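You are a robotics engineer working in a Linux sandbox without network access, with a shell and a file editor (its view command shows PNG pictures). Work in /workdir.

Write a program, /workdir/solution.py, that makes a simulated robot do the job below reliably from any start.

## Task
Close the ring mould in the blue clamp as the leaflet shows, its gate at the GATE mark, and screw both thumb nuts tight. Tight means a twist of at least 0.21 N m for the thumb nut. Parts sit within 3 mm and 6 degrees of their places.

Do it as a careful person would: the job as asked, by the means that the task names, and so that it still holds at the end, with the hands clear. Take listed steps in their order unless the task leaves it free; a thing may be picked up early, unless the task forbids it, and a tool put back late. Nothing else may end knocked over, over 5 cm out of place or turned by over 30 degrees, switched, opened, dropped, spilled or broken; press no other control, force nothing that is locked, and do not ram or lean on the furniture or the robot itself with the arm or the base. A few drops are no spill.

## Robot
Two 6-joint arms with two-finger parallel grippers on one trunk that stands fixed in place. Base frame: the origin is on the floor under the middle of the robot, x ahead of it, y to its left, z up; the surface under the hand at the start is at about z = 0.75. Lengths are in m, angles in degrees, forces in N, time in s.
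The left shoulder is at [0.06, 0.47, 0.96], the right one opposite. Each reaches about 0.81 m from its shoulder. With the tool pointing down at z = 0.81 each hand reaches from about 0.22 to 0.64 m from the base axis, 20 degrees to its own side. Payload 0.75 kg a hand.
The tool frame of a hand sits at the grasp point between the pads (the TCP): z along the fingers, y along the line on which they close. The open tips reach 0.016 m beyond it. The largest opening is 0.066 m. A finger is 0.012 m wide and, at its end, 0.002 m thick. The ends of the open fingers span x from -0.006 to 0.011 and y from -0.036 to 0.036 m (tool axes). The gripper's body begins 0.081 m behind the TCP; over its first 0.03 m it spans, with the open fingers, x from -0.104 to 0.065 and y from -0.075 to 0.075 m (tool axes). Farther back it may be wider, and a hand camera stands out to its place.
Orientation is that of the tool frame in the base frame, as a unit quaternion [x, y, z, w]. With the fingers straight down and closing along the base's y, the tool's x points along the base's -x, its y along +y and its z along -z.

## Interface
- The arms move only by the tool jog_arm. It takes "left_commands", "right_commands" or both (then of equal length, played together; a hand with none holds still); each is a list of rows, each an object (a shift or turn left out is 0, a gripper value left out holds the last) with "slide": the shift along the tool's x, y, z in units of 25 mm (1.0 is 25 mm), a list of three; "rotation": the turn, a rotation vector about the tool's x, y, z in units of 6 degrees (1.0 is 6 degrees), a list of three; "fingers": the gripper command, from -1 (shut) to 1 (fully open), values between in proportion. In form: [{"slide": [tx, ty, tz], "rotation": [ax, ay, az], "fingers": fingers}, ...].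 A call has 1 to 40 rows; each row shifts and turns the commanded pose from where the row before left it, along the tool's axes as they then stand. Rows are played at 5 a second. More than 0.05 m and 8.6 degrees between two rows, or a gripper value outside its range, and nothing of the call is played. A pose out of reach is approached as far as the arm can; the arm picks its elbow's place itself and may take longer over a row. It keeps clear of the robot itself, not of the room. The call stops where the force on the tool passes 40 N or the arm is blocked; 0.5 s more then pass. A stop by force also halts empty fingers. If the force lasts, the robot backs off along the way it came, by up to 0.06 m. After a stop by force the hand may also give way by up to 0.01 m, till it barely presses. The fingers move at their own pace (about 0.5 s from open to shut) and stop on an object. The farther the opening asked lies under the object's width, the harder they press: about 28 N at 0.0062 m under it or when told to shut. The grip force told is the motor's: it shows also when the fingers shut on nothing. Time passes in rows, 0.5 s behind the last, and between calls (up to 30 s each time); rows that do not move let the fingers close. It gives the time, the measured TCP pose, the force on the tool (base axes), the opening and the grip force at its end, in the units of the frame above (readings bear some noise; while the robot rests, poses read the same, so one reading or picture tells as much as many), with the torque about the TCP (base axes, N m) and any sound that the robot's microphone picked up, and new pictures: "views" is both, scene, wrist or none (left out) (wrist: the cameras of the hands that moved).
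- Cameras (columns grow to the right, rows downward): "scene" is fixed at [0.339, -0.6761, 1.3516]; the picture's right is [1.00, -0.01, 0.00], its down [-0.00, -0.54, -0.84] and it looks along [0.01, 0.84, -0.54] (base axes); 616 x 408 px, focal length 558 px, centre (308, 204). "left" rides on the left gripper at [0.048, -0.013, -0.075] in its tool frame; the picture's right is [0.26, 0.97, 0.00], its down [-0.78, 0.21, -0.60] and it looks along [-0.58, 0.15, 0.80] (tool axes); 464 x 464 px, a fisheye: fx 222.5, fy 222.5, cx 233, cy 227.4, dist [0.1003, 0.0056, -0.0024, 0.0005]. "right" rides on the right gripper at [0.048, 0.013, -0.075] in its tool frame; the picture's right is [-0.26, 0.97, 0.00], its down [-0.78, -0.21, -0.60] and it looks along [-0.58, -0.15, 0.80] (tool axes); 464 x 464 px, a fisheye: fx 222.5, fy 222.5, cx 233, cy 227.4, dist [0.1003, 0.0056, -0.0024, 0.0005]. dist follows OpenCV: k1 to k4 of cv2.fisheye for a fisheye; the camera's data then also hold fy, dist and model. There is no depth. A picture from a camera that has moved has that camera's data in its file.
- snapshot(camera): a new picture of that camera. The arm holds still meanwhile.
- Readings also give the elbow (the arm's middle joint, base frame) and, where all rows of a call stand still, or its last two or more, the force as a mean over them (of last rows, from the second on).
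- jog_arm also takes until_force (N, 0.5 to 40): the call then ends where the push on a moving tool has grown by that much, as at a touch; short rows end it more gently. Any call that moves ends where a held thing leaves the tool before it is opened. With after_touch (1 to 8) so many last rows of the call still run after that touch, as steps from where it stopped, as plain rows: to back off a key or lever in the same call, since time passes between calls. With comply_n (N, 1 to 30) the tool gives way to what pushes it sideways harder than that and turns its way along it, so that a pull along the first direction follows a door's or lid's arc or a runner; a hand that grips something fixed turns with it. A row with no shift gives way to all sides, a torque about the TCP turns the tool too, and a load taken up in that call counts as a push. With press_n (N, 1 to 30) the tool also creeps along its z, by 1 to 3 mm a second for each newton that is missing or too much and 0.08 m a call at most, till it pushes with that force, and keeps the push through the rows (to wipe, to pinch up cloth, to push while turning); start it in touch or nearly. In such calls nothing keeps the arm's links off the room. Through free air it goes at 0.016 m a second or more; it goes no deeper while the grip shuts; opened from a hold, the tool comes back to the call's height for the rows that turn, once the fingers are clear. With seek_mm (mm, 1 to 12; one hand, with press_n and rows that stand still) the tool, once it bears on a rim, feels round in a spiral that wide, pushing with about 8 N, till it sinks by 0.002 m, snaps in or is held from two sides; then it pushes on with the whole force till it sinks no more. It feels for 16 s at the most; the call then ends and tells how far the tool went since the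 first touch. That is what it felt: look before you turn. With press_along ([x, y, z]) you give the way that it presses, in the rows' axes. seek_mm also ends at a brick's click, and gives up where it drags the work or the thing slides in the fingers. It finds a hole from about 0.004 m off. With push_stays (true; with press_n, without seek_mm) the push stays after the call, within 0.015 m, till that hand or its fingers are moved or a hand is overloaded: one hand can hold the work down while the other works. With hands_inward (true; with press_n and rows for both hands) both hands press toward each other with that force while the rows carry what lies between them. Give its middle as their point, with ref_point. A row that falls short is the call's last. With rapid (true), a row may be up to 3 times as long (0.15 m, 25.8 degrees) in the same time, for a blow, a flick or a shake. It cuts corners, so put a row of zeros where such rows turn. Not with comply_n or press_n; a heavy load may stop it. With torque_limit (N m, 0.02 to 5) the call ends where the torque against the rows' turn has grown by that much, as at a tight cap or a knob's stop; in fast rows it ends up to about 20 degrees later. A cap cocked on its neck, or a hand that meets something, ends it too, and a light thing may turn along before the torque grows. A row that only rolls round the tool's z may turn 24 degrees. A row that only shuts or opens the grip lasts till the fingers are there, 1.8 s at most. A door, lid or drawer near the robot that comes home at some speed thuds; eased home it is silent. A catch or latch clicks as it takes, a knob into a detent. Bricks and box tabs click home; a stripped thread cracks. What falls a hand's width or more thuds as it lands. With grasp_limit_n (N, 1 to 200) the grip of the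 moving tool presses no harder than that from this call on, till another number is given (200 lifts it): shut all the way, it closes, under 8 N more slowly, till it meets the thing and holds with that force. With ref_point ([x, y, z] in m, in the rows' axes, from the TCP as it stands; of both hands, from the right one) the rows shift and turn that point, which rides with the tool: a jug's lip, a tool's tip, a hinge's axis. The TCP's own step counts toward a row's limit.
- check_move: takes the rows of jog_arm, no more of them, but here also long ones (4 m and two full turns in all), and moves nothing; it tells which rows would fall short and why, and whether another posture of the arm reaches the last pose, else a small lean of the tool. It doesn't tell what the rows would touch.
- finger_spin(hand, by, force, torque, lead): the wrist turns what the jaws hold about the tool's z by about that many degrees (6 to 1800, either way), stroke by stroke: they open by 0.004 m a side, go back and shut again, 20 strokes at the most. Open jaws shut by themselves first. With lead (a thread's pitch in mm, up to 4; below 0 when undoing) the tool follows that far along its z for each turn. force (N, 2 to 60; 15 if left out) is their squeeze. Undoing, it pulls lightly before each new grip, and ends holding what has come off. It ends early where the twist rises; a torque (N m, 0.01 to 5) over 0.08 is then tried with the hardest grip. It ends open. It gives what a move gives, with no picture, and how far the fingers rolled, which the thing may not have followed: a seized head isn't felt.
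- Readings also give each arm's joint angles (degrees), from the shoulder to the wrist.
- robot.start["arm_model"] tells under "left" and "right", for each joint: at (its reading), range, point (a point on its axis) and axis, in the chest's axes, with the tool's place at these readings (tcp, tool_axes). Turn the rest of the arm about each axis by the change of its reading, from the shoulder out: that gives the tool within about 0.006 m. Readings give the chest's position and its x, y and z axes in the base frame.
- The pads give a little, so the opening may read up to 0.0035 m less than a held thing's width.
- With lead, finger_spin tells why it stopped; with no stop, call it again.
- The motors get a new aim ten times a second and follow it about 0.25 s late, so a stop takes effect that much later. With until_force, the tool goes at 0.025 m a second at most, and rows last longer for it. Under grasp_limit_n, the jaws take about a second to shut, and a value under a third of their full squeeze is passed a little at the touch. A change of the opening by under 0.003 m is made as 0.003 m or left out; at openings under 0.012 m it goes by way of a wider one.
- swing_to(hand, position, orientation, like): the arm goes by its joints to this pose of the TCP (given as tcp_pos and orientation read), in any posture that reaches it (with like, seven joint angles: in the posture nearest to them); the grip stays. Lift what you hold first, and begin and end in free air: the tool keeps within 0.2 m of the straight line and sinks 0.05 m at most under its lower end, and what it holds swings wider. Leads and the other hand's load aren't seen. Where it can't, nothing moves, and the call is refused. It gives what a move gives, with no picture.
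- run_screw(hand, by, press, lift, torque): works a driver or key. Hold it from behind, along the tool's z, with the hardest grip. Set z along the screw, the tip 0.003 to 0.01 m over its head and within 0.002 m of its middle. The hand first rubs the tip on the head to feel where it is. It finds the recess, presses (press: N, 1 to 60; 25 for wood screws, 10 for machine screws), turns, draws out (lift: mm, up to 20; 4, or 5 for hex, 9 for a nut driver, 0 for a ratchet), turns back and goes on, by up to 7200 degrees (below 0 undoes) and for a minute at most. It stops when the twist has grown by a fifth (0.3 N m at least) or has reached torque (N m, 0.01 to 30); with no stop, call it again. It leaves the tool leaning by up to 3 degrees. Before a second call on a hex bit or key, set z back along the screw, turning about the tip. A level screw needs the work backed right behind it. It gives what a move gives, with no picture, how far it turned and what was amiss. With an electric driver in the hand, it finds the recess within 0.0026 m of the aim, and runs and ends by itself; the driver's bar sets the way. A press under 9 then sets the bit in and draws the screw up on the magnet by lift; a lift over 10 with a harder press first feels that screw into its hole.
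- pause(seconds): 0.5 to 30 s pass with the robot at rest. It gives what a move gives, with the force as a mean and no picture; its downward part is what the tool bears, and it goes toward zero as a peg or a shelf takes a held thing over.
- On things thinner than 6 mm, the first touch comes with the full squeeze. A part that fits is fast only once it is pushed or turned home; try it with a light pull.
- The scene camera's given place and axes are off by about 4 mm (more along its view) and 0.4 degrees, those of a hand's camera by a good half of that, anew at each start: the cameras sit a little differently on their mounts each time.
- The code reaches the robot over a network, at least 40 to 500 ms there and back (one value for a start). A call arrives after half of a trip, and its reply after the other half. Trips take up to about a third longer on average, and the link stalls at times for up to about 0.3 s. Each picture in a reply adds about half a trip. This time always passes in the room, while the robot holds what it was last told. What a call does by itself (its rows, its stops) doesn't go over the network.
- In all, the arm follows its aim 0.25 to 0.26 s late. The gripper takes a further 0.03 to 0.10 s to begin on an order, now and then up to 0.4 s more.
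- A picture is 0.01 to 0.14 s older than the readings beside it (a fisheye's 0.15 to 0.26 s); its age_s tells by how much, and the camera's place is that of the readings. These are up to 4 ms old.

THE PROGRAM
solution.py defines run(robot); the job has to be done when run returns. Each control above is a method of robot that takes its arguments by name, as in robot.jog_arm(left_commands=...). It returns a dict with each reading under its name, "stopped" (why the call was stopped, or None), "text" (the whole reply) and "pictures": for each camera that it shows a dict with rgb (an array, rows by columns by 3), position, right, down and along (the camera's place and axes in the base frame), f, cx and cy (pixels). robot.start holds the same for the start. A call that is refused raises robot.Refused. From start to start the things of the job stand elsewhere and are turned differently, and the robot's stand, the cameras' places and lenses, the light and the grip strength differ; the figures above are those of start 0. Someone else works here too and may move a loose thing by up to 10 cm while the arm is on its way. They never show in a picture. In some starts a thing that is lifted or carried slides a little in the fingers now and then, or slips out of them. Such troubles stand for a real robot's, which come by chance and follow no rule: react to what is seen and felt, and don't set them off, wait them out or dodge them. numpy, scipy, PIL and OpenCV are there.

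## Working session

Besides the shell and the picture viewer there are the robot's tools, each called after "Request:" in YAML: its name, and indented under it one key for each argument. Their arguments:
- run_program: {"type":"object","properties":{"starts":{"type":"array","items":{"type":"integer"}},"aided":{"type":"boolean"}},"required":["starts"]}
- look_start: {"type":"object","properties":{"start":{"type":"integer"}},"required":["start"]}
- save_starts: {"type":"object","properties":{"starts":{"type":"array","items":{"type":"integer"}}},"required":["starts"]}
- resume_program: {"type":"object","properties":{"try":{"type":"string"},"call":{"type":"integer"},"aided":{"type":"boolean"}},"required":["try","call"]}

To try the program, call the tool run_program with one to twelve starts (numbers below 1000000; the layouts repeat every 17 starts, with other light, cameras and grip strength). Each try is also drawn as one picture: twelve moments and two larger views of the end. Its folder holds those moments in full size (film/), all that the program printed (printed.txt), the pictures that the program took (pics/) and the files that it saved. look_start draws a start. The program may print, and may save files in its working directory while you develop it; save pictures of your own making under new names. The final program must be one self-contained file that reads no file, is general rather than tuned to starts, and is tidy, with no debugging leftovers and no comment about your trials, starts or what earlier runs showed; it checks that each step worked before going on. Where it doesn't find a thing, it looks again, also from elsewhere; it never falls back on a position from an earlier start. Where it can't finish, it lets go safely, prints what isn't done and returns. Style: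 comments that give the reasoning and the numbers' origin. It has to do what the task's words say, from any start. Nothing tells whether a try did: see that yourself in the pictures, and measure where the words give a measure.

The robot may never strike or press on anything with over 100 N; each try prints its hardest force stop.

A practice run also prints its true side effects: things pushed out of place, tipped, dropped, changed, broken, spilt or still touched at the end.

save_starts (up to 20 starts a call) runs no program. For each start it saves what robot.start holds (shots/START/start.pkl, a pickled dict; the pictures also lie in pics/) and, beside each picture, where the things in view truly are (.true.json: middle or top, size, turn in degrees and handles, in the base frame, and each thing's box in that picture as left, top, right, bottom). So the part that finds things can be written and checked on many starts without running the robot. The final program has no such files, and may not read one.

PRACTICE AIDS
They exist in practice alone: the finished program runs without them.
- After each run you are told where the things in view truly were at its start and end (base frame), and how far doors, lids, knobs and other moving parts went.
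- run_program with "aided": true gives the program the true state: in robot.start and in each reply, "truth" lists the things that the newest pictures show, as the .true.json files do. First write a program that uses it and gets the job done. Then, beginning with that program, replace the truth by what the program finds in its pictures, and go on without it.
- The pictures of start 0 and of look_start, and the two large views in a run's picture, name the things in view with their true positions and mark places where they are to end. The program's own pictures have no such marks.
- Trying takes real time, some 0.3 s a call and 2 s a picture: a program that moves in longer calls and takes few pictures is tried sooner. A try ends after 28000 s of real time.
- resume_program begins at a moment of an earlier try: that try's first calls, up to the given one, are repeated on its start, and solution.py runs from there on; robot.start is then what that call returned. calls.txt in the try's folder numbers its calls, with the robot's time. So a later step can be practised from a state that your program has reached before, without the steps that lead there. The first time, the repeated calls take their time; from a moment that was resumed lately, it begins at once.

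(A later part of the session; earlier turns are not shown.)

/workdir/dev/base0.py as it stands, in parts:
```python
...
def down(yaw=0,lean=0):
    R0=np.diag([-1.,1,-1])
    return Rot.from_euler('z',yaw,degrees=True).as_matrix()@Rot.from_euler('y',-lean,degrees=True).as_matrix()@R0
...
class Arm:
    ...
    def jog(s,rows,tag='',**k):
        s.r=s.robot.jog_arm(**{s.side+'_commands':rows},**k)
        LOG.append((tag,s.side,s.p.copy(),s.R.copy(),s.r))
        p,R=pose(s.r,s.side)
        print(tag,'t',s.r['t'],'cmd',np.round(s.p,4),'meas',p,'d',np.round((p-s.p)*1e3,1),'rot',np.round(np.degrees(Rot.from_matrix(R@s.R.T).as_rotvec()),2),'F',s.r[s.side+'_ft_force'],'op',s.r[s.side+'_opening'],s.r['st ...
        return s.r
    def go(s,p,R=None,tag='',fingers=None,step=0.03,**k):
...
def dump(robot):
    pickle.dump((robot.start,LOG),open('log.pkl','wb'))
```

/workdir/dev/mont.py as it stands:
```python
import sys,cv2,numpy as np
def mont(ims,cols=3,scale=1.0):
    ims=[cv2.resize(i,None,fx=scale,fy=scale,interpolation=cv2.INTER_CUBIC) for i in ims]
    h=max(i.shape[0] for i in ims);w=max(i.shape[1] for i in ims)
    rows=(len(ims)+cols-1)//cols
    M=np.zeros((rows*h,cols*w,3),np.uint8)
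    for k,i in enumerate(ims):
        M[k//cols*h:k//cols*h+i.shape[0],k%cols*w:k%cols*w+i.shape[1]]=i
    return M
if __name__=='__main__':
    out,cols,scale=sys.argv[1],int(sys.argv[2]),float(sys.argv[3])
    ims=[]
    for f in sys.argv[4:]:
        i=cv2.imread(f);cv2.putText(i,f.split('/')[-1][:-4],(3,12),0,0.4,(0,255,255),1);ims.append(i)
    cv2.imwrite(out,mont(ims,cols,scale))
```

View /workdir/pics/m.png

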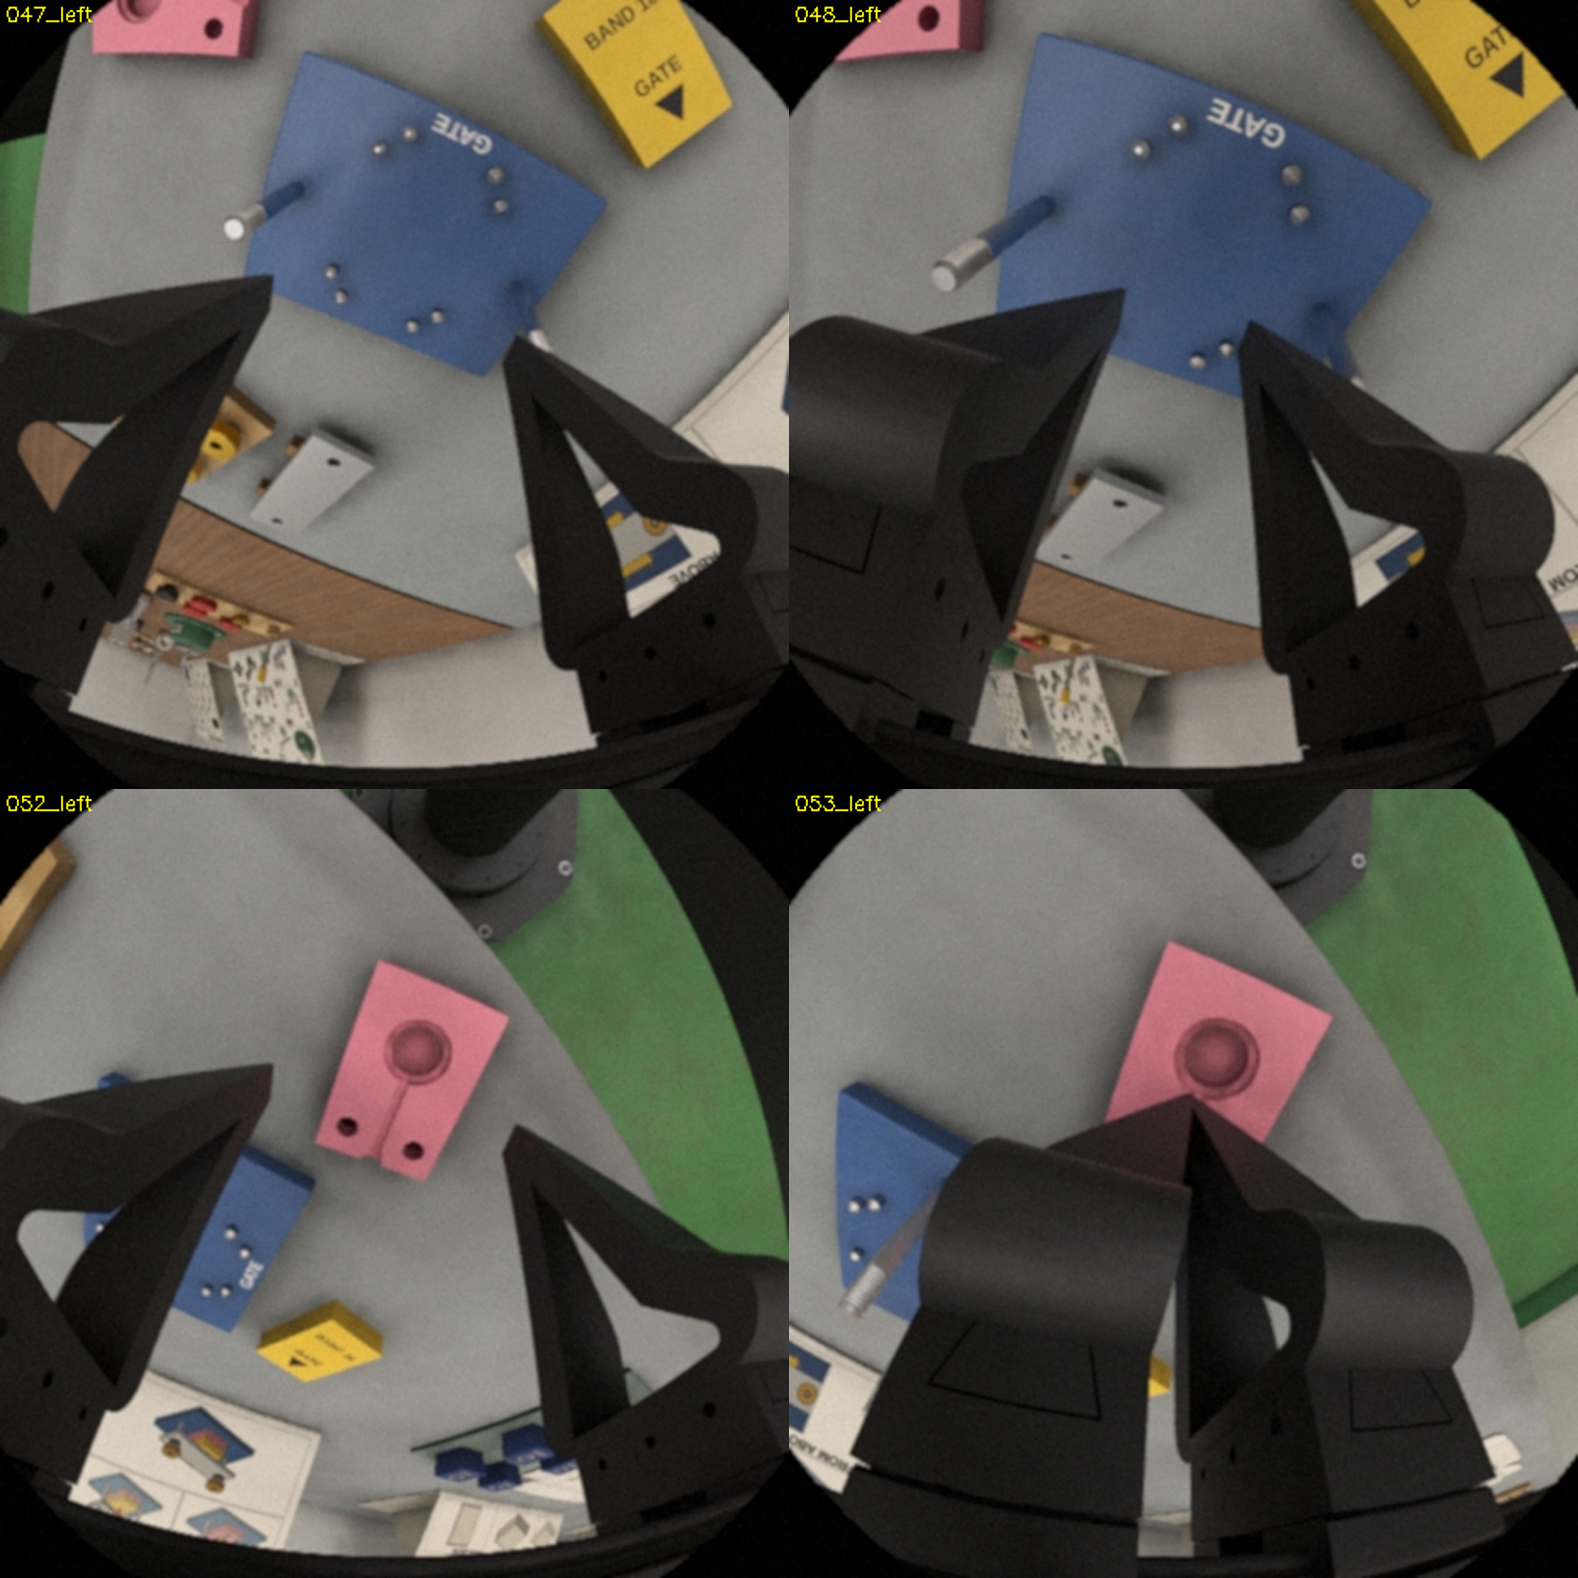

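View /workdir/pics/m2.png

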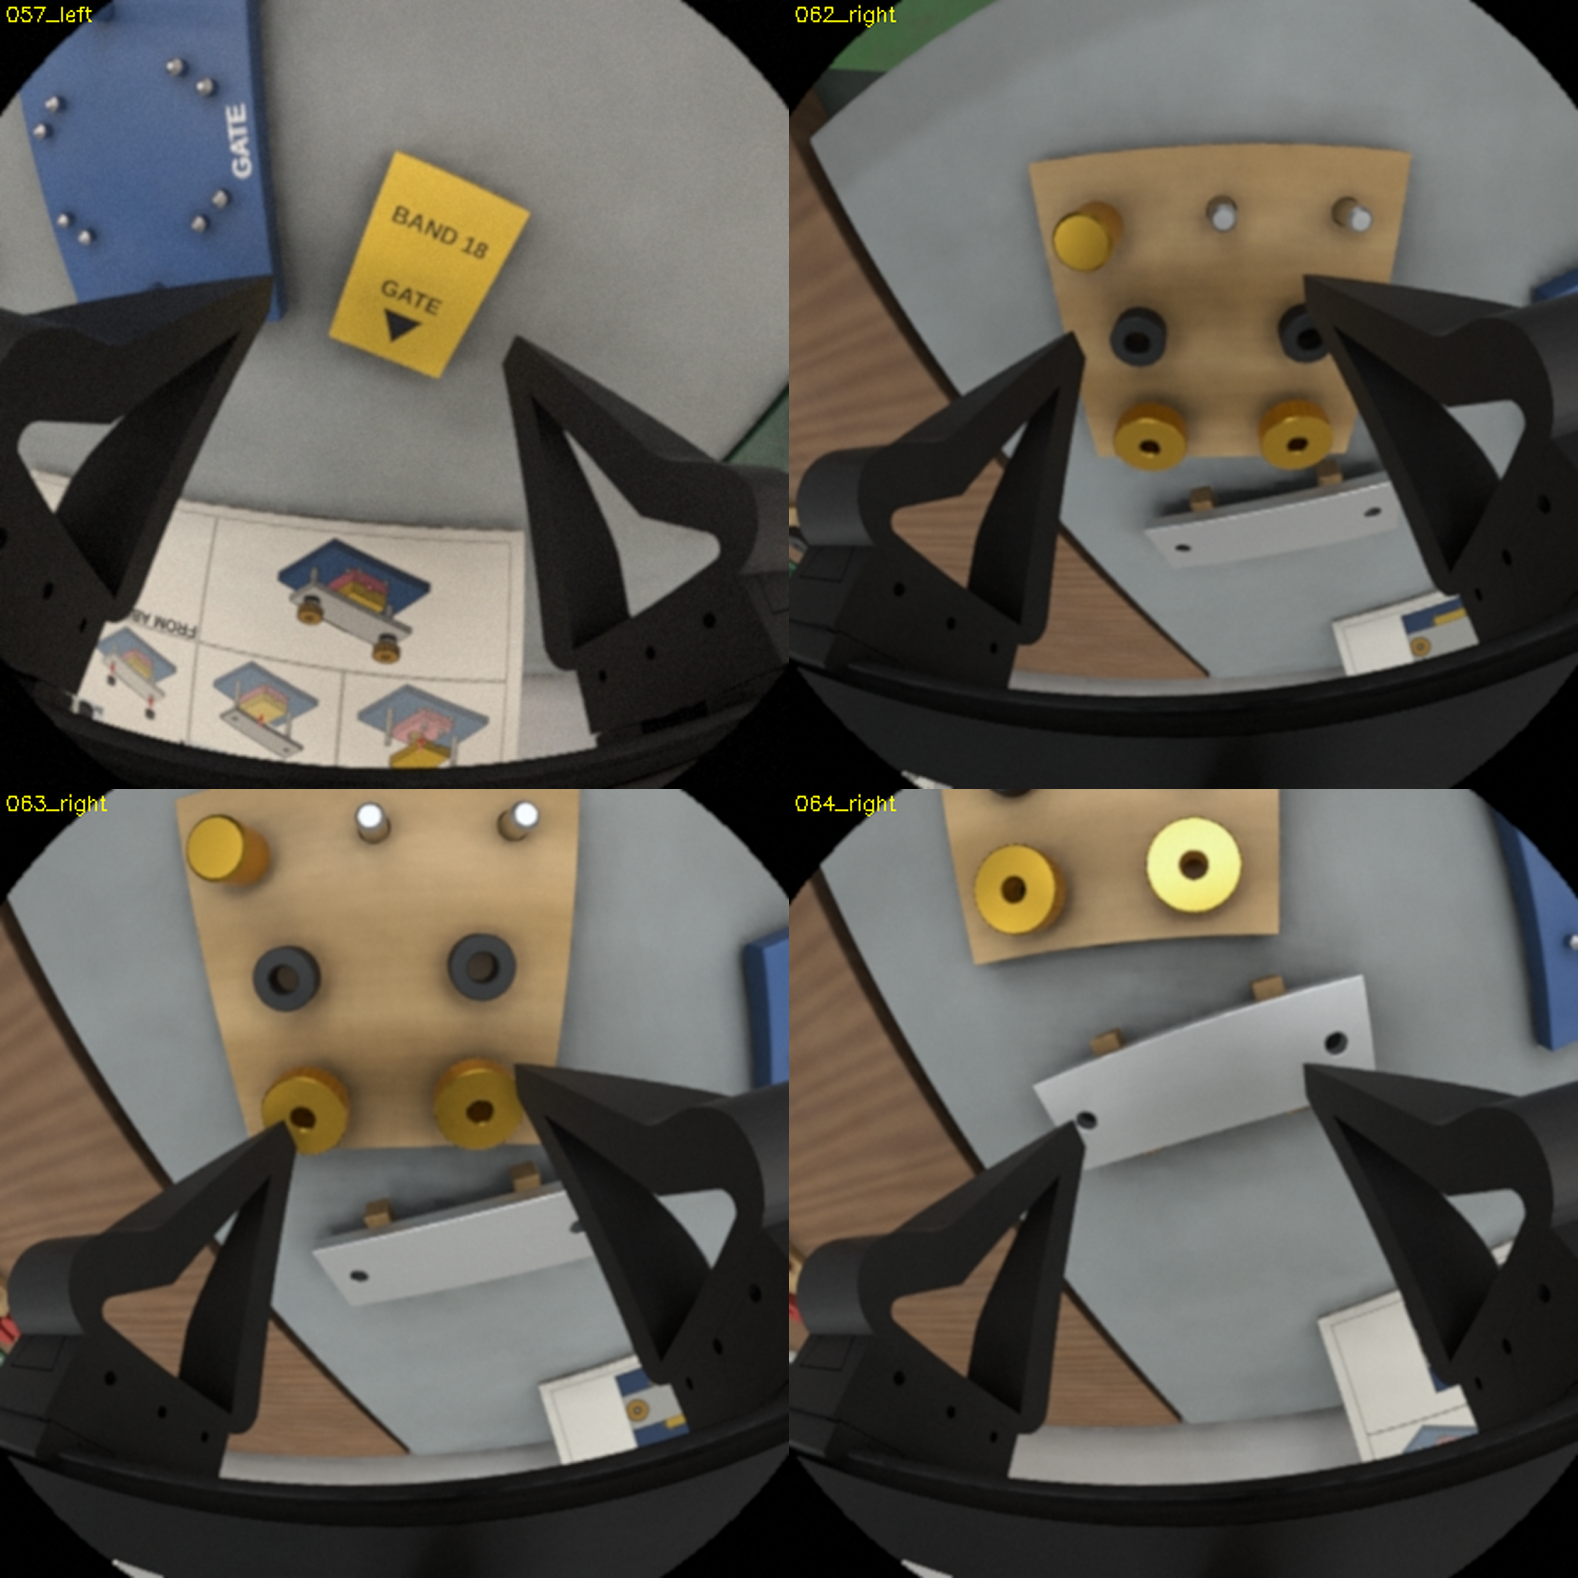

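```bash
cd /workdir; cat dev/base0.py > solution.py; cat >> solution.py <<'EOF'
def run(robot):
    L=Arm(robot,'left');Rr=Arm(robot,'right')
    c=np.array([0.437,0.118,0]);a=np.radians(-166);u=np.array([np.cos(a),np.sin(a),0])
    s=c+0.055*u
    Rr.go([0.3,-0.3,0.95],down(0),'away')
    L.go(s+[0,0,0.88],down(0),'stud high')
    L.go(s+[0,0,0.795],down(0),'stud',step=0.01)
    L.jog([{}]*2,views='both')
    L.jog([{'fingers':-1}]*2,'shut',views='both')
    for i in range(4):
        L.go(L.p+[-0.015,-0.015,0],tag='drag',step=0.005,until_force=15)
    L.jog([{}]*2,views='both')
    print(L.r['truth'])
    L.jog([{'fingers':1}]*2,'open')
    L.go(L.p+[0,0,0.1],tag='up')
    L.go([0.35,0.3,0.95],tag='away')
    Rr.go([0.368,-0.19,0.85],down(0),'board',fingers=-1)
    Rr.go([0.368,-0.19,0.770],down(0),'board',step=0.01,until_force=5)
    Rr.jog([{}]*2,views='both')
    for i in range(5):
        Rr.go(Rr.p+[0,0.012,0],tag='push',step=0.005,until_force=12)
    Rr.jog([{}]*2,views='both')
    Rr.go(Rr.p+[0,-0.03,0.08],tag='up')
    dump(robot)
EOF
```

```text
(no output)
```

Request:
run_program:
  starts: [0]
  aided: true

```text
start 0: the program ran to its end; ended at 43 s after 23 calls; force stops 0; side effects: none; picture: runs/004_start0/film.png
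truly, at the start (base frame, m): mould clamp middle [0.437, 0.118, 0.788], turned -166.0 degrees; pink mould half middle [0.29, 0.145, 0.758], turned 114.0 degrees; brass core middle [0.318, -0.118, 0.772], turned -104.0 degrees; yellow mould half middle [0.457, 0.238, 0.758], turned 83.0 degrees; pressure plate middle [0.493, -0.088, 0.766], turned -87.0 degrees; locating pin middle [0.334, -0.039, 0.766], turned -104.0 degrees; spacer middle [0.372, -0.059, 0.767], turned -104.0 degrees; locating pin middle [0.324, -0.078, 0.766], turned -104.0 degrees; spacer middle [0.358, -0.117, 0.767], turned -104.0 degrees; thumb nut middle [0.416, -0.07, 0.77], turned -104.0 degrees; thumb nut middle [0.402, -0.128, 0.77], turned -104.0 degrees; fittings board middle [0.368, -0.089, 0.756], turned -104.0 degrees; plate rest middle [0.493, -0.088, 0.756], turned -87.0 degrees; mould leaflet middle [0.747, 0.174, 0.883], turned -75.0 degrees; ring case middle [0.44, 0.485, 0.769], turned -89.0 degrees; ring case middle [0.355, 0.485, 0.769], turned -94.0 degrees
truly, at the end (base frame, m): mould clamp middle [0.412, 0.092, 0.788], turned -159.0 degrees; pink mould half middle [0.29, 0.145, 0.758], turned 114.0 degrees; brass core middle [0.32, -0.107, 0.772], turned -100.0 degrees; yellow mould half middle [0.457, 0.238, 0.758], turned 83.0 degrees; pressure plate middle [0.493, -0.088, 0.766], turned -87.0 degrees; locating pin middle [0.331, -0.027, 0.766], turned -100.0 degrees; spacer middle [0.371, -0.045, 0.767], turned -100.0 degrees; locating pin middle [0.324, -0.067, 0.766], turned -100.0 degrees; spacer middle [0.36, -0.104, 0.767], turned -100.0 degrees; thumb nut middle [0.415, -0.053, 0.77], turned -100.0 degrees; thumb nut middle [0.404, -0.112, 0.77], turned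 -100.0 degrees; fittings board middle [0.368, -0.074, 0.756], turned -100.0 degrees; plate rest middle [0.493, -0.088, 0.756], turned -87.0 degrees; ring case middle [0.355, 0.485, 0.769], turned -94.0 degrees; ring case middle [0.44, 0.485, 0.769], turned -89.0 degrees; pad middle [0.44, 0.525, 0.753], turned -90.0 degrees
2, 0.13, 0.012], 'yaw': -104.0, 'tilt': 0, 'foot_top_z': [0.75, 0.762]}, {'name': 'plate rest', 'centre': [0.493, -0.088, 0.756], 'size': [0.082, 0.06, 0.012], 'yaw': -87.0, 'tilt': 0, 'foot_top_z': [0.75, 0.762]}, {'name': 'mould leaflet', 'centre': [0.747, 0.174, 0.883], 'size': [0.42, 0.193, 0.265], 'yaw': -75.0, 'tilt': 0, 'foot_top_z': [0.75, 1.015]}, {'name': 'ring case', 'centre': [0.355, 0.485, 0.769], 'size': [0.04, 0.04, 0.026], 'yaw': -94.0, 'tilt': 0, 'foot_top_z': [0.756, 0.782]}, {'name': 'weight board', 'centre': [0.555, -0.565, 0.765], 'size': [0.13, 0.25, 0.03], 'yaw': -90.0, 'tilt': 0, 'foot_top_z': [0.75, 0.78]}]
open t 20.2 cmd [0.3236 0.0447 0.795 ] meas [0.3235 0.0444 0.7981] d [-0.1 -0.3  3.1] rot [ 0.11 -0.34 -0.23] F [-3.0, 4.9, 1.5] op 0.0661 None
up t 21.9 cmd [0.3236 0.0447 0.895 ] meas [0.3217 0.0472 0.8834] d [ -1.9   2.5 -11.6] rot [ 1.38  0.46 -0.23] F [0.8, 0.1, -2.7] op 0.0661 None
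away t 24.5 cmd [0.35 0.3  0.95] meas [0.353  0.2999 0.9505] d [ 3.  -0.1  0.5] rot [-0.34 -0.23  0.11] F [3.3, -2.8, -0.4] op 0.0661 None
board t 26.6 cmd [ 0.368 -0.19   0.85 ] meas [ 0.3655 -0.1913  0.8502] d [-2.5 -1.3  0.2] rot [-0.11  0.46 -0.11] F [-3.0, -2.9, 0.0] op 0.0 None
board t 30.6 cmd [ 0.368 -0.19   0.77 ] meas [ 0.3713 -0.186   0.7753] d [3.3 4.  5.3] rot [ 0.69 -0.34 -0.23] F [1.0, 0.5, 2.3] op 0.0 None
 t 31.9 cmd [ 0.368 -0.19   0.77 ] meas [ 0.3711 -0.1862  0.775 ] d [3.1 3.8 5. ] rot [ 0.57 -0.34 -0.23] F [0.5, -0.2, 0.5] op 0.0 None
push t 33.6 cmd [ 0.368 -0.178  0.77 ] meas [ 0.3668 -0.1799  0.7711] d [-1.2 -1.9  1.1] rot [ 0.11  0.23 -0.23] F [-3.2, -4.1, 1.0] op 0.0 None
push t 35.1 cmd [ 0.368 -0.166  0.77 ] meas [ 0.3669 -0.1683  0.7719] d [-1.1 -2.3  1.9] rot [ 0.11  0.23 -0.23] F [-4.1, -4.0, 1.3] op 0.0 None
push t 36.5 cmd [ 0.368 -0.154  0.77 ] meas [ 0.3678 -0.1558  0.772 ] d [-0.2 -1.8  2. ] rot [ 0.    0.23 -0.23] F [-3.0, -3.7, 0.6] op 0.0 None
push t 38.0 cmd [ 0.368 -0.142  0.77 ] meas [ 0.3695 -0.1472  0.7727] d [ 1.5 -5.2  2.7] rot [-0.34  0.34 -0.46] F [-5.5, -6.6, 5.9] op 0.0 None
push t 39.5 cmd [ 0.368 -0.13   0.77 ] meas [ 0.3719 -0.1352  0.7729] d [ 3.9 -5.2  2.9] rot [-0.11  0.   -0.57] F [-3.2, -6.7, 4.6] op 0.0 None
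 t 40.7 cmd [ 0.368 -0.13   0.77 ] meas [ 0.3719 -0.1351  0.7729] d [ 3.9 -5.1  2.9] rot [-0.23  0.11 -0.57] F [-3.4, -6.8, 4.5] op 0.0 None
up t 42.5 cmd [ 0.368 -0.16   0.85 ] meas [ 0.3676 -0.1576  0.8426] d [-0.4  2.4 -7.4] rot [-0.11  0.46  0.  ] F [3.3, 3.9, -1.6] op 0.0 None
```

```bash
cd /workdir/runs/004_start0; cut -c1-200 printed.txt | head -12; ls pics; cd ../..; P=runs/004_start0/pics; python3 dev/mont.py pics/m.png 3 1.0 $(ls $P/*_left.png | tail -3) $(ls $P/*_right.png | tail -2) $(ls $P/*scene.png | tail -1)
```

```text
away t 1.9 cmd [ 0.3  -0.3   0.95] meas [ 0.3001 -0.2964  0.9502] d [0.1 3.6 0.2] rot [ 0.34  0.34 -0.11] F [3.5, 2.8, 0.2] op 0.0661 None
stud high t 3.4 cmd [0.3836 0.1047 0.88  ] meas [0.3885 0.1027 0.8883] d [ 4.9 -2.   8.3] rot [-0.57 -0.57 -0.11] F [0.6, 0.2, 1.8] op 0.0661 None
stud t 6.0 cmd [0.3836 0.1047 0.795 ] meas [0.3881 0.1033 0.803 ] d [ 4.5 -1.4  8. ] rot [-0.69 -0.57  0.  ] F [1.5, 0.0, 1.7] op 0.0661 None
 t 7.3 cmd [0.3836 0.1047 0.795 ] meas [0.3876 0.1033 0.8024] d [ 4.  -1.4  7.4] rot [-0.69 -0.57  0.  ] F [0.9, -0.2, 1.7] op 0.0661 None
shut t 9.2 cmd [0.3836 0.1047 0.795 ] meas [0.3879 0.1054 0.8015] d [4.3 0.7 6.5] rot [-0.34 -0.57  0.  ] F [1.1, 0.7, 4.2] op 0.0083 None
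drag t 11.4 cmd [0.3686 0.0897 0.795 ] meas [0.3881 0.1053 0.8017] d [19.5 15.6  6.7] rot [ 0.11 -1.15  1.6 ] F [0.2, 8.7, 3.9] op 0.0083 None
drag t 13.3 cmd [0.3536 0.0747 0.795 ] meas [0.3884 0.1049 0.8018] d [34.8 30.2  6.8] rot [ 1.03 -1.38  3.33] F [1.8, 15.9, 7.1] op 0.0079 None
drag t 15.1 cmd [0.3386 0.0597 0.795 ] meas [0.3776 0.0907 0.8001] d [39.  31.   5.1] rot [ 1.15 -1.72  3.44] F [6.7, 10.5, 2.0] op 0.0083 None
drag t 17.0 cmd [0.3236 0.0447 0.795 ] meas [0.3629 0.0735 0.7987] d [39.3 28.8  3.7] rot [ 1.15 -1.72  3.55] F [4.5, 13.1, 4.1] op 0.0083 None
 t 18.2 cmd [0.3236 0.0447 0.795 ] meas [0.3621 0.0726 0.7986] d [38.5 27.9  3.6] rot [ 1.03 -1.72  3.44] F [5.6, 12.6, 3.7] op 0.0079 None
[{'name': 'mould clamp', 'centre': [0.412, 0.092, 0.788], 'size': [0.14, 0.11, 0.076], 'yaw': -159.0, 'tilt': 0, 'foot_top_z': [0.75, 0.826]}, {'name': 'pink mould half', 'centre': [0.29, 0.145, 0.758
open t 20.2 cmd [0.3236 0.0447 0.795 ] meas [0.3235 0.0444 0.7981] d [-0.1 -0.3  3.1] rot [ 0.11 -0.34 -0.23] F [-3.0, 4.9, 1.5] op 0.0661 None
000_left.json
000_left.png
000_right.json
000_right.png
000_scene.json
000_scene.png
005_left.json
005_left.png
005_scene.json
005_scene.png
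006_left.json
006_left.png
006_scene.json
006_scene.png
012_left.json
012_left.png
012_scene.json
012_scene.png
020_right.json
020_right.png
020_scene.json
020_scene.png
027_right.json
027_right.png
027_scene.json
027_scene.png
```

View /workdir/pics/m.png

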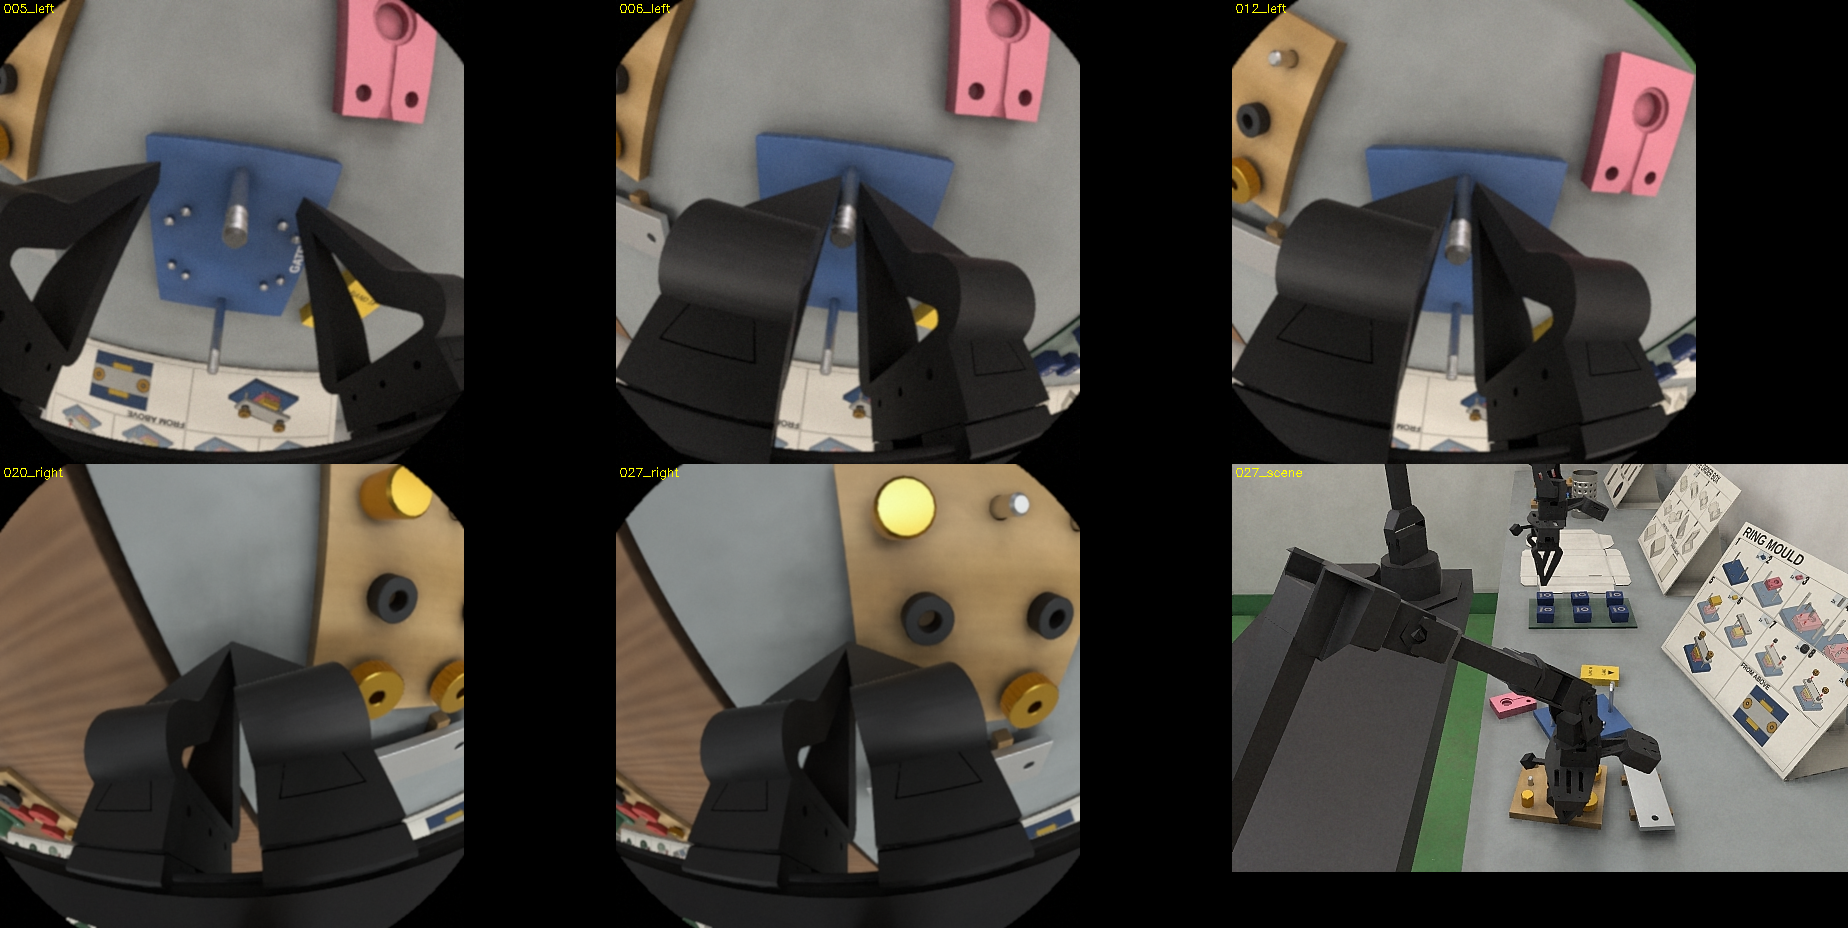

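```bash
cd /workdir
cat dev/base0.py > solution.py; cat >> solution.py <<'EOF'
def shot(A,tag,views='wrist'):
    import io,contextlib
    with contextlib.redirect_stdout(io.StringIO()):
        A.jog([{}]*2,tag,views=views)
def go(A,*a,**k):
    import io,contextlib
    with contextlib.redirect_stdout(io.StringIO()):
        A.go(*a,**k)
def run(robot):
    L=Arm(robot,'left');Rr=Arm(robot,'right')
    T={t['name']:t for t in robot.start['truth']}
    cen=lambda n:np.array(T[n]['centre'][:2]+[0])
    go(Rr,[0.25,-0.35,0.93],down(0))
    c=cen('mould clamp')
    go(L,c+[0,0,0.90],down(0))
    for f in [1,0.5,0,-0.5,-0.75,-1]:
        L.jog([{'fingers':f}]*3,'fingers',views='wrist')
    L.jog([{'fingers':1}]*3)
    for yaw in [0,-45,-90,-135,-90,-45,0,45,90,0]:
        go(L,c+[0,0,0.865],down(yaw));shot(L,'roll')
    for d in [(0.03,0,0),(0.03,0.06,0),(-0.04,0.06,0),(-0.04,-0.04,0),(0.04,-0.04,0.04),(0.04,0,0.09),(0,0,0)]:
        go(L,c+[0,0,0.865]+d,down(0));shot(L,'shift')
    for yaw,lean in [(-45,15),(-45,30),(-45,0),(45,15),(-45,-10),(0,0)]:
        go(L,c+[0,0,0.875],down(yaw,lean));shot(L,'lean')
    for d in [(1,1,0),(-1,-1,0),(1,-1,0),(-1,1,0),(0,0,1),(0,0,-1)]:
        for i in range(4):
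            go(L,L.p+np.array(d)*(0.006 if d[2] else 0.002));shot(L,'step')
    for n in ['pink mould half','yellow mould half']:
        c=cen(n)
        go(L,L.p*[1,1,0]+[0,0,0.89])
        go(L,c+[0,0,0.89],down(0))
        for yaw,z in [(0,0.84),(0,0.80),(-90,0.80),(70,0.80)]:
            go(L,c+down(yaw)[:,0]*-0.02+[0,0,z],down(yaw));shot(L,n)
    go(L,L.p+[0,0,0.1]);go(L,[0.25,0.35,0.93],down(0))
    c=cen('fittings board')
    go(Rr,c+[0,0,0.90],down(0))
    for f in [1,0.5,0,-0.5,-0.75,-1]:
        Rr.jog([{'fingers':f}]*3,'fingers',views='wrist')
    Rr.jog([{'fingers':1}]*3)
    for yaw in [0,45,90,135,90,45,0,-45,-90,0]:
        go(Rr,c+[0,0,0.83],down(yaw));shot(Rr,'roll')
    for d in [(-0.04,0,-0.02),(0.04,0,-0.02),(0.08,0,0),(0.05,-0.05,0.05)]:
        go(Rr,c+[0,0,0.83]+d,down(0));shot(Rr,'shift')
    c=cen('pressure plate')
    for yaw,z in [(0,0.86),(45,0.82),(90,0.82)]:
        go(Rr,c+[0,0,z],down(yaw));shot(Rr,'plate')
    go(Rr,[0.25,-0.35,0.93],down(0));shot(Rr,'scene',views='scene')
    dump(robot)
EOF
```

```text
(no output)
```

Request:
run_program:
  starts: [0,16,3]
  aided: true

```text
start 0: the program ran to its end; ended at 283 s after 169 calls; force stops 0; side effects: none; picture: runs/005_start0/film.png
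truly, at the start (base frame, m): mould clamp middle [0.437, 0.118, 0.788], turned -166.0 degrees; pink mould half middle [0.29, 0.145, 0.758], turned 114.0 degrees; brass core middle [0.318, -0.118, 0.772], turned -104.0 degrees; yellow mould half middle [0.457, 0.238, 0.758], turned 83.0 degrees; pressure plate middle [0.493, -0.088, 0.766], turned -87.0 degrees; locating pin middle [0.334, -0.039, 0.766], turned -104.0 degrees; spacer middle [0.372, -0.059, 0.767], turned -104.0 degrees; locating pin middle [0.324, -0.078, 0.766], turned -104.0 degrees; spacer middle [0.358, -0.117, 0.767], turned -104.0 degrees; thumb nut middle [0.416, -0.07, 0.77], turned -104.0 degrees; thumb nut middle [0.402, -0.128, 0.77], turned -104.0 degrees; fittings board middle [0.368, -0.089, 0.756], turned -104.0 degrees; plate rest middle [0.493, -0.088, 0.756], turned -87.0 degrees; mould leaflet middle [0.747, 0.174, 0.883], turned -75.0 degrees; ring case middle [0.44, 0.485, 0.769], turned -89.0 degrees; ring case middle [0.355, 0.485, 0.769], turned -94.0 degrees
truly, at the end (base frame, m): mould clamp middle [0.437, 0.118, 0.788], turned -166.0 degrees; pink mould half middle [0.29, 0.145, 0.758], turned 114.0 degrees; brass core middle [0.318, -0.118, 0.772], turned -104.0 degrees; yellow mould half middle [0.457, 0.238, 0.758], turned 83.0 degrees; pressure plate middle [0.493, -0.088, 0.766], turned -87.0 degrees; locating pin middle [0.334, -0.039, 0.766], turned -104.0 degrees; spacer middle [0.372, -0.059, 0.767], turned -104.0 degrees; locating pin middle [0.324, -0.078, 0.766], turned -104.0 degrees; spacer middle [0.358, -0.117, 0.767], turned -104.0 degrees; thumb nut middle [0.416, -0.07, 0.77], turned -104.0 degrees; thumb nut middle [0.402, -0.128, 0.77], turned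 -104.0 degrees; ring case middle [0.355, 0.485, 0.769], turned -94.0 degrees; ring case middle [0.44, 0.485, 0.769], turned -89.0 degrees; ring case middle [0.355, 0.565, 0.769], turned -87.0 degrees; pad middle [0.44, 0.525, 0.753], turned -90.0 degrees; fittings board middle [0.368, -0.089, 0.756], turned -104.0 degrees
fingers t 5.2 cmd [0.437 0.118 0.9  ] meas [0.4377 0.1155 0.9052] d [ 0.7 -2.5  5.2] rot [-0.11 -0.23  0.11] F [-0.7, 1.0, 0.9] op 0.0661 None
fingers t 7.1 cmd [0.437 0.118 0.9  ] meas [0.4383 0.1147 0.9038] d [ 1.3 -3.3  3.8] rot [-0.34 -0.46  0.11] F [0.8, -1.5, 0.9] op 0.05 None
fingers t 8.9 cmd [0.437 0.118 0.9  ] meas [0.438  0.1145 0.9035] d [ 1.  -3.5  3.5] rot [-0.34 -0.23  0.  ] F [-1.5, 0.9, 1.0] op 0.0329 None
fingers t 10.7 cmd [0.437 0.118 0.9  ] meas [0.4386 0.1155 0.9034] d [ 1.6 -2.5  3.4] rot [-0.23 -0.34  0.  ] F [0.5, -0.8, 0.2] op 0.0169 None
fingers t 12.5 cmd [0.437 0.118 0.9  ] meas [0.4376 0.1152 0.9031] d [ 0.6 -2.8  3.1] rot [-0.34 -0.23 -0.11] F [-1.4, 1.2, 0.2] op 0.0079 None
fingers t 14.3 cmd [0.437 0.118 0.9  ] meas [0.4381 0.1148 0.9027] d [ 1.1 -3.2  2.7] rot [-0.34 -0.34 -0.11] F [1.0, -1.2, 1.4] op 0.0 None
 t 16.8 cmd [0.437 0.118 0.9  ] meas [0.4377 0.1149 0.9017] d [ 0.7 -3.1  1.7] rot [-0.34 -0.23 -0.11] F [2.1, -1.6, 0.7] op 0.0661 None
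fingers t 207.7 cmd [ 0.368 -0.089  0.9  ] meas [ 0.3677 -0.091   0.9029] d [-0.3 -2.   2.9] rot [0.   0.11 0.11] F [-3.7, -5.5, -0.7] op 0.0661 None
fingers t 209.5 cmd [ 0.368 -0.089  0.9  ] meas [ 0.3679 -0.0908  0.9027] d [-0.1 -1.8  2.7] rot [0.   0.11 0.11] F [-3.7, -4.6, -1.2] op 0.05 None
fingers t 211.3 cmd [ 0.368 -0.089  0.9  ] meas [ 0.3681 -0.0906  0.9026] d [ 0.1 -1.6  2.6] rot [0.   0.11 0.11] F [-3.6, -4.2, -1.0] op 0.0329 None
fingers t 213.2 cmd [ 0.368 -0.089  0.9  ] meas [ 0.3684 -0.0904  0.9026] d [ 0.4 -1.4  2.6] rot [0.   0.   0.11] F [-1.4, -3.9, -0.3] op 0.016 None
fingers t 215.0 cmd [ 0.368 -0.089  0.9  ] meas [ 0.3685 -0.0903  0.9026] d [ 0.5 -1.3  2.6] rot [0.   0.   0.11] F [-2.0, -4.7, -0.7] op 0.0079 None
fingers t 216.8 cmd [ 0.368 -0.089  0.9  ] meas [ 0.3687 -0.0901  0.9027] d [ 0.7 -1.1  2.7] rot [ 0.   -0.11  0.11] F [-2.2, -2.7, -0.3] op 0.0 None
 t 218.8 cmd [ 0.368 -0.089  0.9  ] meas [ 0.3683 -0.0902  0.9024] d [ 0.3 -1.2  2.4] rot [-0.23  0.11  0.11] F [-2.1, -2.7, -0.9] op 0.0659 None

start 16: the program ran to its end; ended at 298 s after 169 calls; force stops 0; side effects: none; picture: runs/005_start16/film.png
truly, at the start (base frame, m): mould clamp middle [0.455, 0.105, 0.788], turned -58.0 degrees; pink mould half middle [0.284, 0.063, 0.758], turned 84.0 degrees; brass core middle [0.346, -0.136, 0.772], turned -80.0 degrees; yellow mould half middle [0.413, 0.263, 0.758], turned -149.0 degrees; pressure plate middle [0.516, -0.074, 0.766], turned -109.0 degrees; locating pin middle [0.329, -0.058, 0.766], turned -80.0 degrees; spacer middle [0.373, -0.061, 0.767], turned -80.0 degrees; locating pin middle [0.336, -0.097, 0.766], turned -80.0 degrees; spacer middle [0.383, -0.12, 0.767], turned -80.0 degrees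; thumb nut middle [0.417, -0.053, 0.77], turned -80.0 degrees; thumb nut middle [0.427, -0.112, 0.77], turned -80.0 degrees; fittings board middle [0.381, -0.09, 0.756], turned -80.0 degrees; plate rest middle [0.516, -0.074, 0.756], turned -109.0 degrees; mould leaflet middle [0.734, 0.106, 0.883], turned -90.0 degrees; ring case middle [0.355, 0.485, 0.769], turned -94.0 degrees; ring case middle [0.44, 0.485, 0.769], turned -89.0 degrees
truly, at the end (base frame, m): mould clamp middle [0.455, 0.105, 0.788], turned -58.0 degrees; pink mould half middle [0.284, 0.063, 0.758], turned 84.0 degrees; brass core middle [0.346, -0.136, 0.772], turned -80.0 degrees; yellow mould half middle [0.413, 0.263, 0.758], turned -149.0 degrees; pressure plate middle [0.516, -0.074, 0.766], turned -109.0 degrees; locating pin middle [0.329, -0.058, 0.766], turned -80.0 degrees; spacer middle [0.373, -0.061, 0.767], turned -80.0 degrees; locating pin middle [0.336, -0.097, 0.766], turned -80.0 degrees; spacer middle [0.383, -0.12, 0.767], turned -80.0 degrees; thumb nut middle [0.417, -0.053, 0.77], turned -80.0 degrees; thumb nut middle [0.427, -0.112, 0.77], turned -80.0 degrees; ring case middle [0.355, 0.485, 0.769], turned -94.0 degrees; ring case middle [0.44, 0.485, 0.769], turned -89.0 degrees; ring case middle [0.355, 0.565, 0.769], turned -87.0 degrees; pad middle [0.44, 0.525, 0.753], turned -90.0 degrees; ring case middle [0.44, 0.565, 0.769], turned -85.0 degrees
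fingers t 6.2 cmd [0.455 0.105 0.9  ] meas [0.4524 0.1027 0.9001] d [-2.6 -2.3  0.1] rot [0.11 0.46 0.23] F [-3.4, 2.3, 0.2] op 0.066 None
fingers t 8.1 cmd [0.455 0.105 0.9  ] meas [0.4536 0.1021 0.8998] d [-1.4 -2.9 -0.2] rot [-0.11  0.23  0.23] F [-1.0, 0.7, 0.4] op 0.0501 None
fingers t 10.0 cmd [0.455 0.105 0.9  ] meas [0.4536 0.1016 0.8998] d [-1.4 -3.4 -0.2] rot [-0.34  0.23  0.11] F [0.5, -1.3, 0.4] op 0.033 None
fingers t 11.9 cmd [0.455 0.105 0.9  ] meas [0.4529 0.1025 0.8995] d [-2.1 -2.5 -0.5] rot [-0.11  0.34  0.  ] F [-3.0, 2.7, -0.2] op 0.0171 None
fingers t 13.8 cmd [0.455 0.105 0.9  ] meas [0.4542 0.1019 0.899 ] d [-0.8 -3.1 -1. ] rot [-0.34  0.11  0.  ] F [2.8, -2.7, 0.9] op 0.0081 None
fingers t 15.8 cmd [0.455 0.105 0.9  ] meas [0.453  0.1032 0.8987] d [-2.  -1.8 -1.3] rot [ 0.    0.57 -0.11] F [-3.7, 4.3, -0.8] op 0.0 None
 t 18.3 cmd [0.455 0.105 0.9  ] meas [0.453  0.1024 0.8987] d [-2.  -2.6 -1.3] rot [-0.23  0.46 -0.11] F [1.1, -1.3, -0.1] op 0.0657 None
fingers t 218.8 cmd [ 0.381 -0.09   0.9  ] meas [ 0.3805 -0.0923  0.9016] d [-0.5 -2.3  1.6] rot [0.   0.34 0.23] F [-3.4, -5.0, -1.1] op 0.066 None
fingers t 220.5 cmd [ 0.381 -0.09   0.9  ] meas [ 0.3816 -0.0925  0.9015] d [ 0.6 -2.5  1.5] rot [-0.11  0.   -0.34] F [-2.3, -2.4, 0.8] op 0.0501 None
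fingers t 222.4 cmd [ 0.381 -0.09   0.9  ] meas [ 0.3807 -0.0915  0.9016] d [-0.3 -1.5  1.6] rot [ 0.11  0.23 -0.34] F [-2.2, -3.3, -0.7] op 0.033 None
fingers t 224.4 cmd [ 0.381 -0.09   0.9  ] meas [ 0.382  -0.0915  0.9018] d [ 1.  -1.5  1.8] rot [ 0.11 -0.11 -0.34] F [-1.3, -1.9, 0.1] op 0.0159 None
fingers t 226.3 cmd [ 0.381 -0.09   0.9  ] meas [ 0.3815 -0.0919  0.9017] d [ 0.5 -1.9  1.7] rot [-0.23  0.11 -0.34] F [-3.2, -3.9, -0.5] op 0.0081 None
fingers t 228.2 cmd [ 0.381 -0.09   0.9  ] meas [ 0.3822 -0.0911  0.9017] d [ 1.2 -1.1  1.7] rot [ 0.11 -0.11 -0.34] F [-1.8, -1.7, 0.1] op 0.0 None
 t 230.3 cmd [ 0.381 -0.09   0.9  ] meas [ 0.3815 -0.0917  0.9016] d [ 0.5 -1.7  1.6] rot [-0.23  0.11 -0.23] F [-2.6, -3.6, 0.1] op 0.0657 None

start 3: the program ran to its end; ended at 247 s after 169 calls; force stops 0; side effects: none; picture: runs/005_start3/film.png
truly, at the start (base frame, m): mould clamp middle [0.482, 0.16, 0.788], turned -83.0 degrees; pink mould half middle [0.389, 0.327, 0.758], turned 48.0 degrees; brass core middle [0.317, -0.113, 0.772], turned -80.0 degrees; yellow mould half middle [0.34, 0.19, 0.758], turned -97.0 degrees; pressure plate middle [0.504, -0.061, 0.766], turned -121.0 degrees; locating pin middle [0.301, -0.034, 0.766], turned -80.0 degrees; spacer middle [0.344, -0.037, 0.767], turned -80.0 degrees; locating pin middle [0.308, -0.074, 0.766], turned -80.0 degrees; spacer middle [0.354, -0.096, 0.767], turned -80.0 degrees; thumb nut middle [0.388, -0.03, 0.77], turned -80.0 degrees; thumb nut middle [0.398, -0.089, 0.77], turned -80.0 degrees; fittings board middle [0.352, -0.066, 0.756], turned -80.0 degrees; plate rest middle [0.504, -0.061, 0.756], turned -121.0 degrees; mould leaflet middle [0.729, 0.097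, 0.883], turned -83.0 degrees
truly, at the end (base frame, m): mould clamp middle [0.482, 0.16, 0.788], turned -83.0 degrees; pink mould half middle [0.389, 0.327, 0.758], turned 48.0 degrees; brass core middle [0.317, -0.113, 0.772], turned -80.0 degrees; yellow mould half middle [0.34, 0.19, 0.758], turned -97.0 degrees; pressure plate middle [0.504, -0.061, 0.766], turned -121.0 degrees; locating pin middle [0.301, -0.034, 0.766], turned -80.0 degrees; spacer middle [0.344, -0.037, 0.767], turned -80.0 degrees; locating pin middle [0.308, -0.074, 0.766], turned -80.0 degrees; spacer middle [0.354, -0.096, 0.767], turned -80.0 degrees; thumb nut middle [0.388, -0.03, 0.77], turned -80.0 degrees; ring case middle [0.355, 0.535, 0.769], turned -94.0 degrees; ring case middle [0.44, 0.535, 0.769], turned -89.0 degrees; ring case middle [0.355, 0.615, 0.769], turned -87.0 degrees; pad middle [0.44, 0.575, 0.753], turned -90.0 degrees; fittings board middle [0.352, -0.066, 0.756], turned -80.0 degrees; counterweight middle [0.525, -0.481, 0.767], turned -90.0 degrees
fingers t 5.6 cmd [0.482 0.16  0.9  ] meas [0.4795 0.1599 0.9011] d [-2.5 -0.1  1.1] rot [0.   0.57 0.  ] F [-5.9, 3.6, 0.8] op 0.066 None
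fingers t 7.1 cmd [0.482 0.16  0.9  ] meas [0.4796 0.1591 0.9012] d [-2.4 -0.9  1.2] rot [-0.23  0.46  0.  ] F [-5.1, 3.5, -0.4] op 0.0499 None
fingers t 8.7 cmd [0.482 0.16  0.9  ] meas [0.4806 0.1585 0.9013] d [-1.4 -1.5  1.3] rot [-0.34  0.23  0.  ] F [-1.6, 0.7, 0.4] op 0.033 None
fingers t 10.3 cmd [0.482 0.16  0.9  ] meas [0.4798 0.1594 0.9012] d [-2.2 -0.6  1.2] rot [-0.11  0.46  0.  ] F [-5.7, 2.8, -0.7] op 0.0169 None
fingers t 11.8 cmd [0.482 0.16  0.9  ] meas [0.4798 0.1585 0.9013] d [-2.2 -1.5  1.3] rot [-0.34  0.46  0.11] F [-3.7, 2.5, -0.3] op 0.0079 None
fingers t 13.2 cmd [0.482 0.16  0.9  ] meas [0.4819 0.1578 0.9012] d [-0.1 -2.2  1.2] rot [-0.69  0.    0.  ] F [2.1, -2.1, 1.8] op 0.0 None
 t 15.0 cmd [0.482 0.16  0.9  ] meas [0.4804 0.1589 0.9012] d [-1.6 -1.1  1.2] rot [-0.23  0.46  0.  ] F [-1.3, 0.8, 0.4] op 0.066 None
fingers t 181.3 cmd [ 0.352 -0.066  0.9  ] meas [ 0.3537 -0.0679  0.9012] d [ 1.7 -1.9  1.2] rot [ 0.   -0.11  0.  ] F [-4.5, -4.8, -1.0] op 0.066 None
fingers t 182.9 cmd [ 0.352 -0.066  0.9  ] meas [ 0.3534 -0.0681  0.9007] d [ 1.4 -2.1  0.7] rot [-0.34  0.11  0.  ] F [-3.3, -4.5, -0.6] op 0.0499 None
fingers t 184.4 cmd [ 0.352 -0.066  0.9  ] meas [ 0.3539 -0.0682  0.9008] d [ 1.9 -2.2  0.8] rot [-0.34  0.   -0.11] F [-2.0, -2.7, 0.5] op 0.033 None
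fingers t 186.0 cmd [ 0.352 -0.066  0.9  ] meas [ 0.3543 -0.0668  0.9008] d [ 2.3 -0.8  0.8] rot [-0.11 -0.11 -0.11] F [-0.4, -1.1, 1.6] op 0.0169 None
fingers t 187.6 cmd [ 0.352 -0.066  0.9  ] meas [ 0.3536 -0.0675  0.9009] d [ 1.6 -1.5  0.9] rot [-0.34  0.11 -0.11] F [-3.6, -3.8, -0.2] op 0.0079 None
fingers t 189.1 cmd [ 0.352 -0.066  0.9  ] meas [ 0.3541 -0.0677  0.9009] d [ 2.1 -1.7  0.9] rot [-0.46 -0.11 -0.11] F [-2.0, -3.3, 0.3] op 0.0 None
 t 190.9 cmd [ 0.352 -0.066  0.9  ] meas [ 0.3539 -0.0673  0.901 ] d [ 1.9 -1.3  1. ] rot [-0.34  0.   -0.23] F [-2.8, -4.7, -1.0] op 0.0658 None
```

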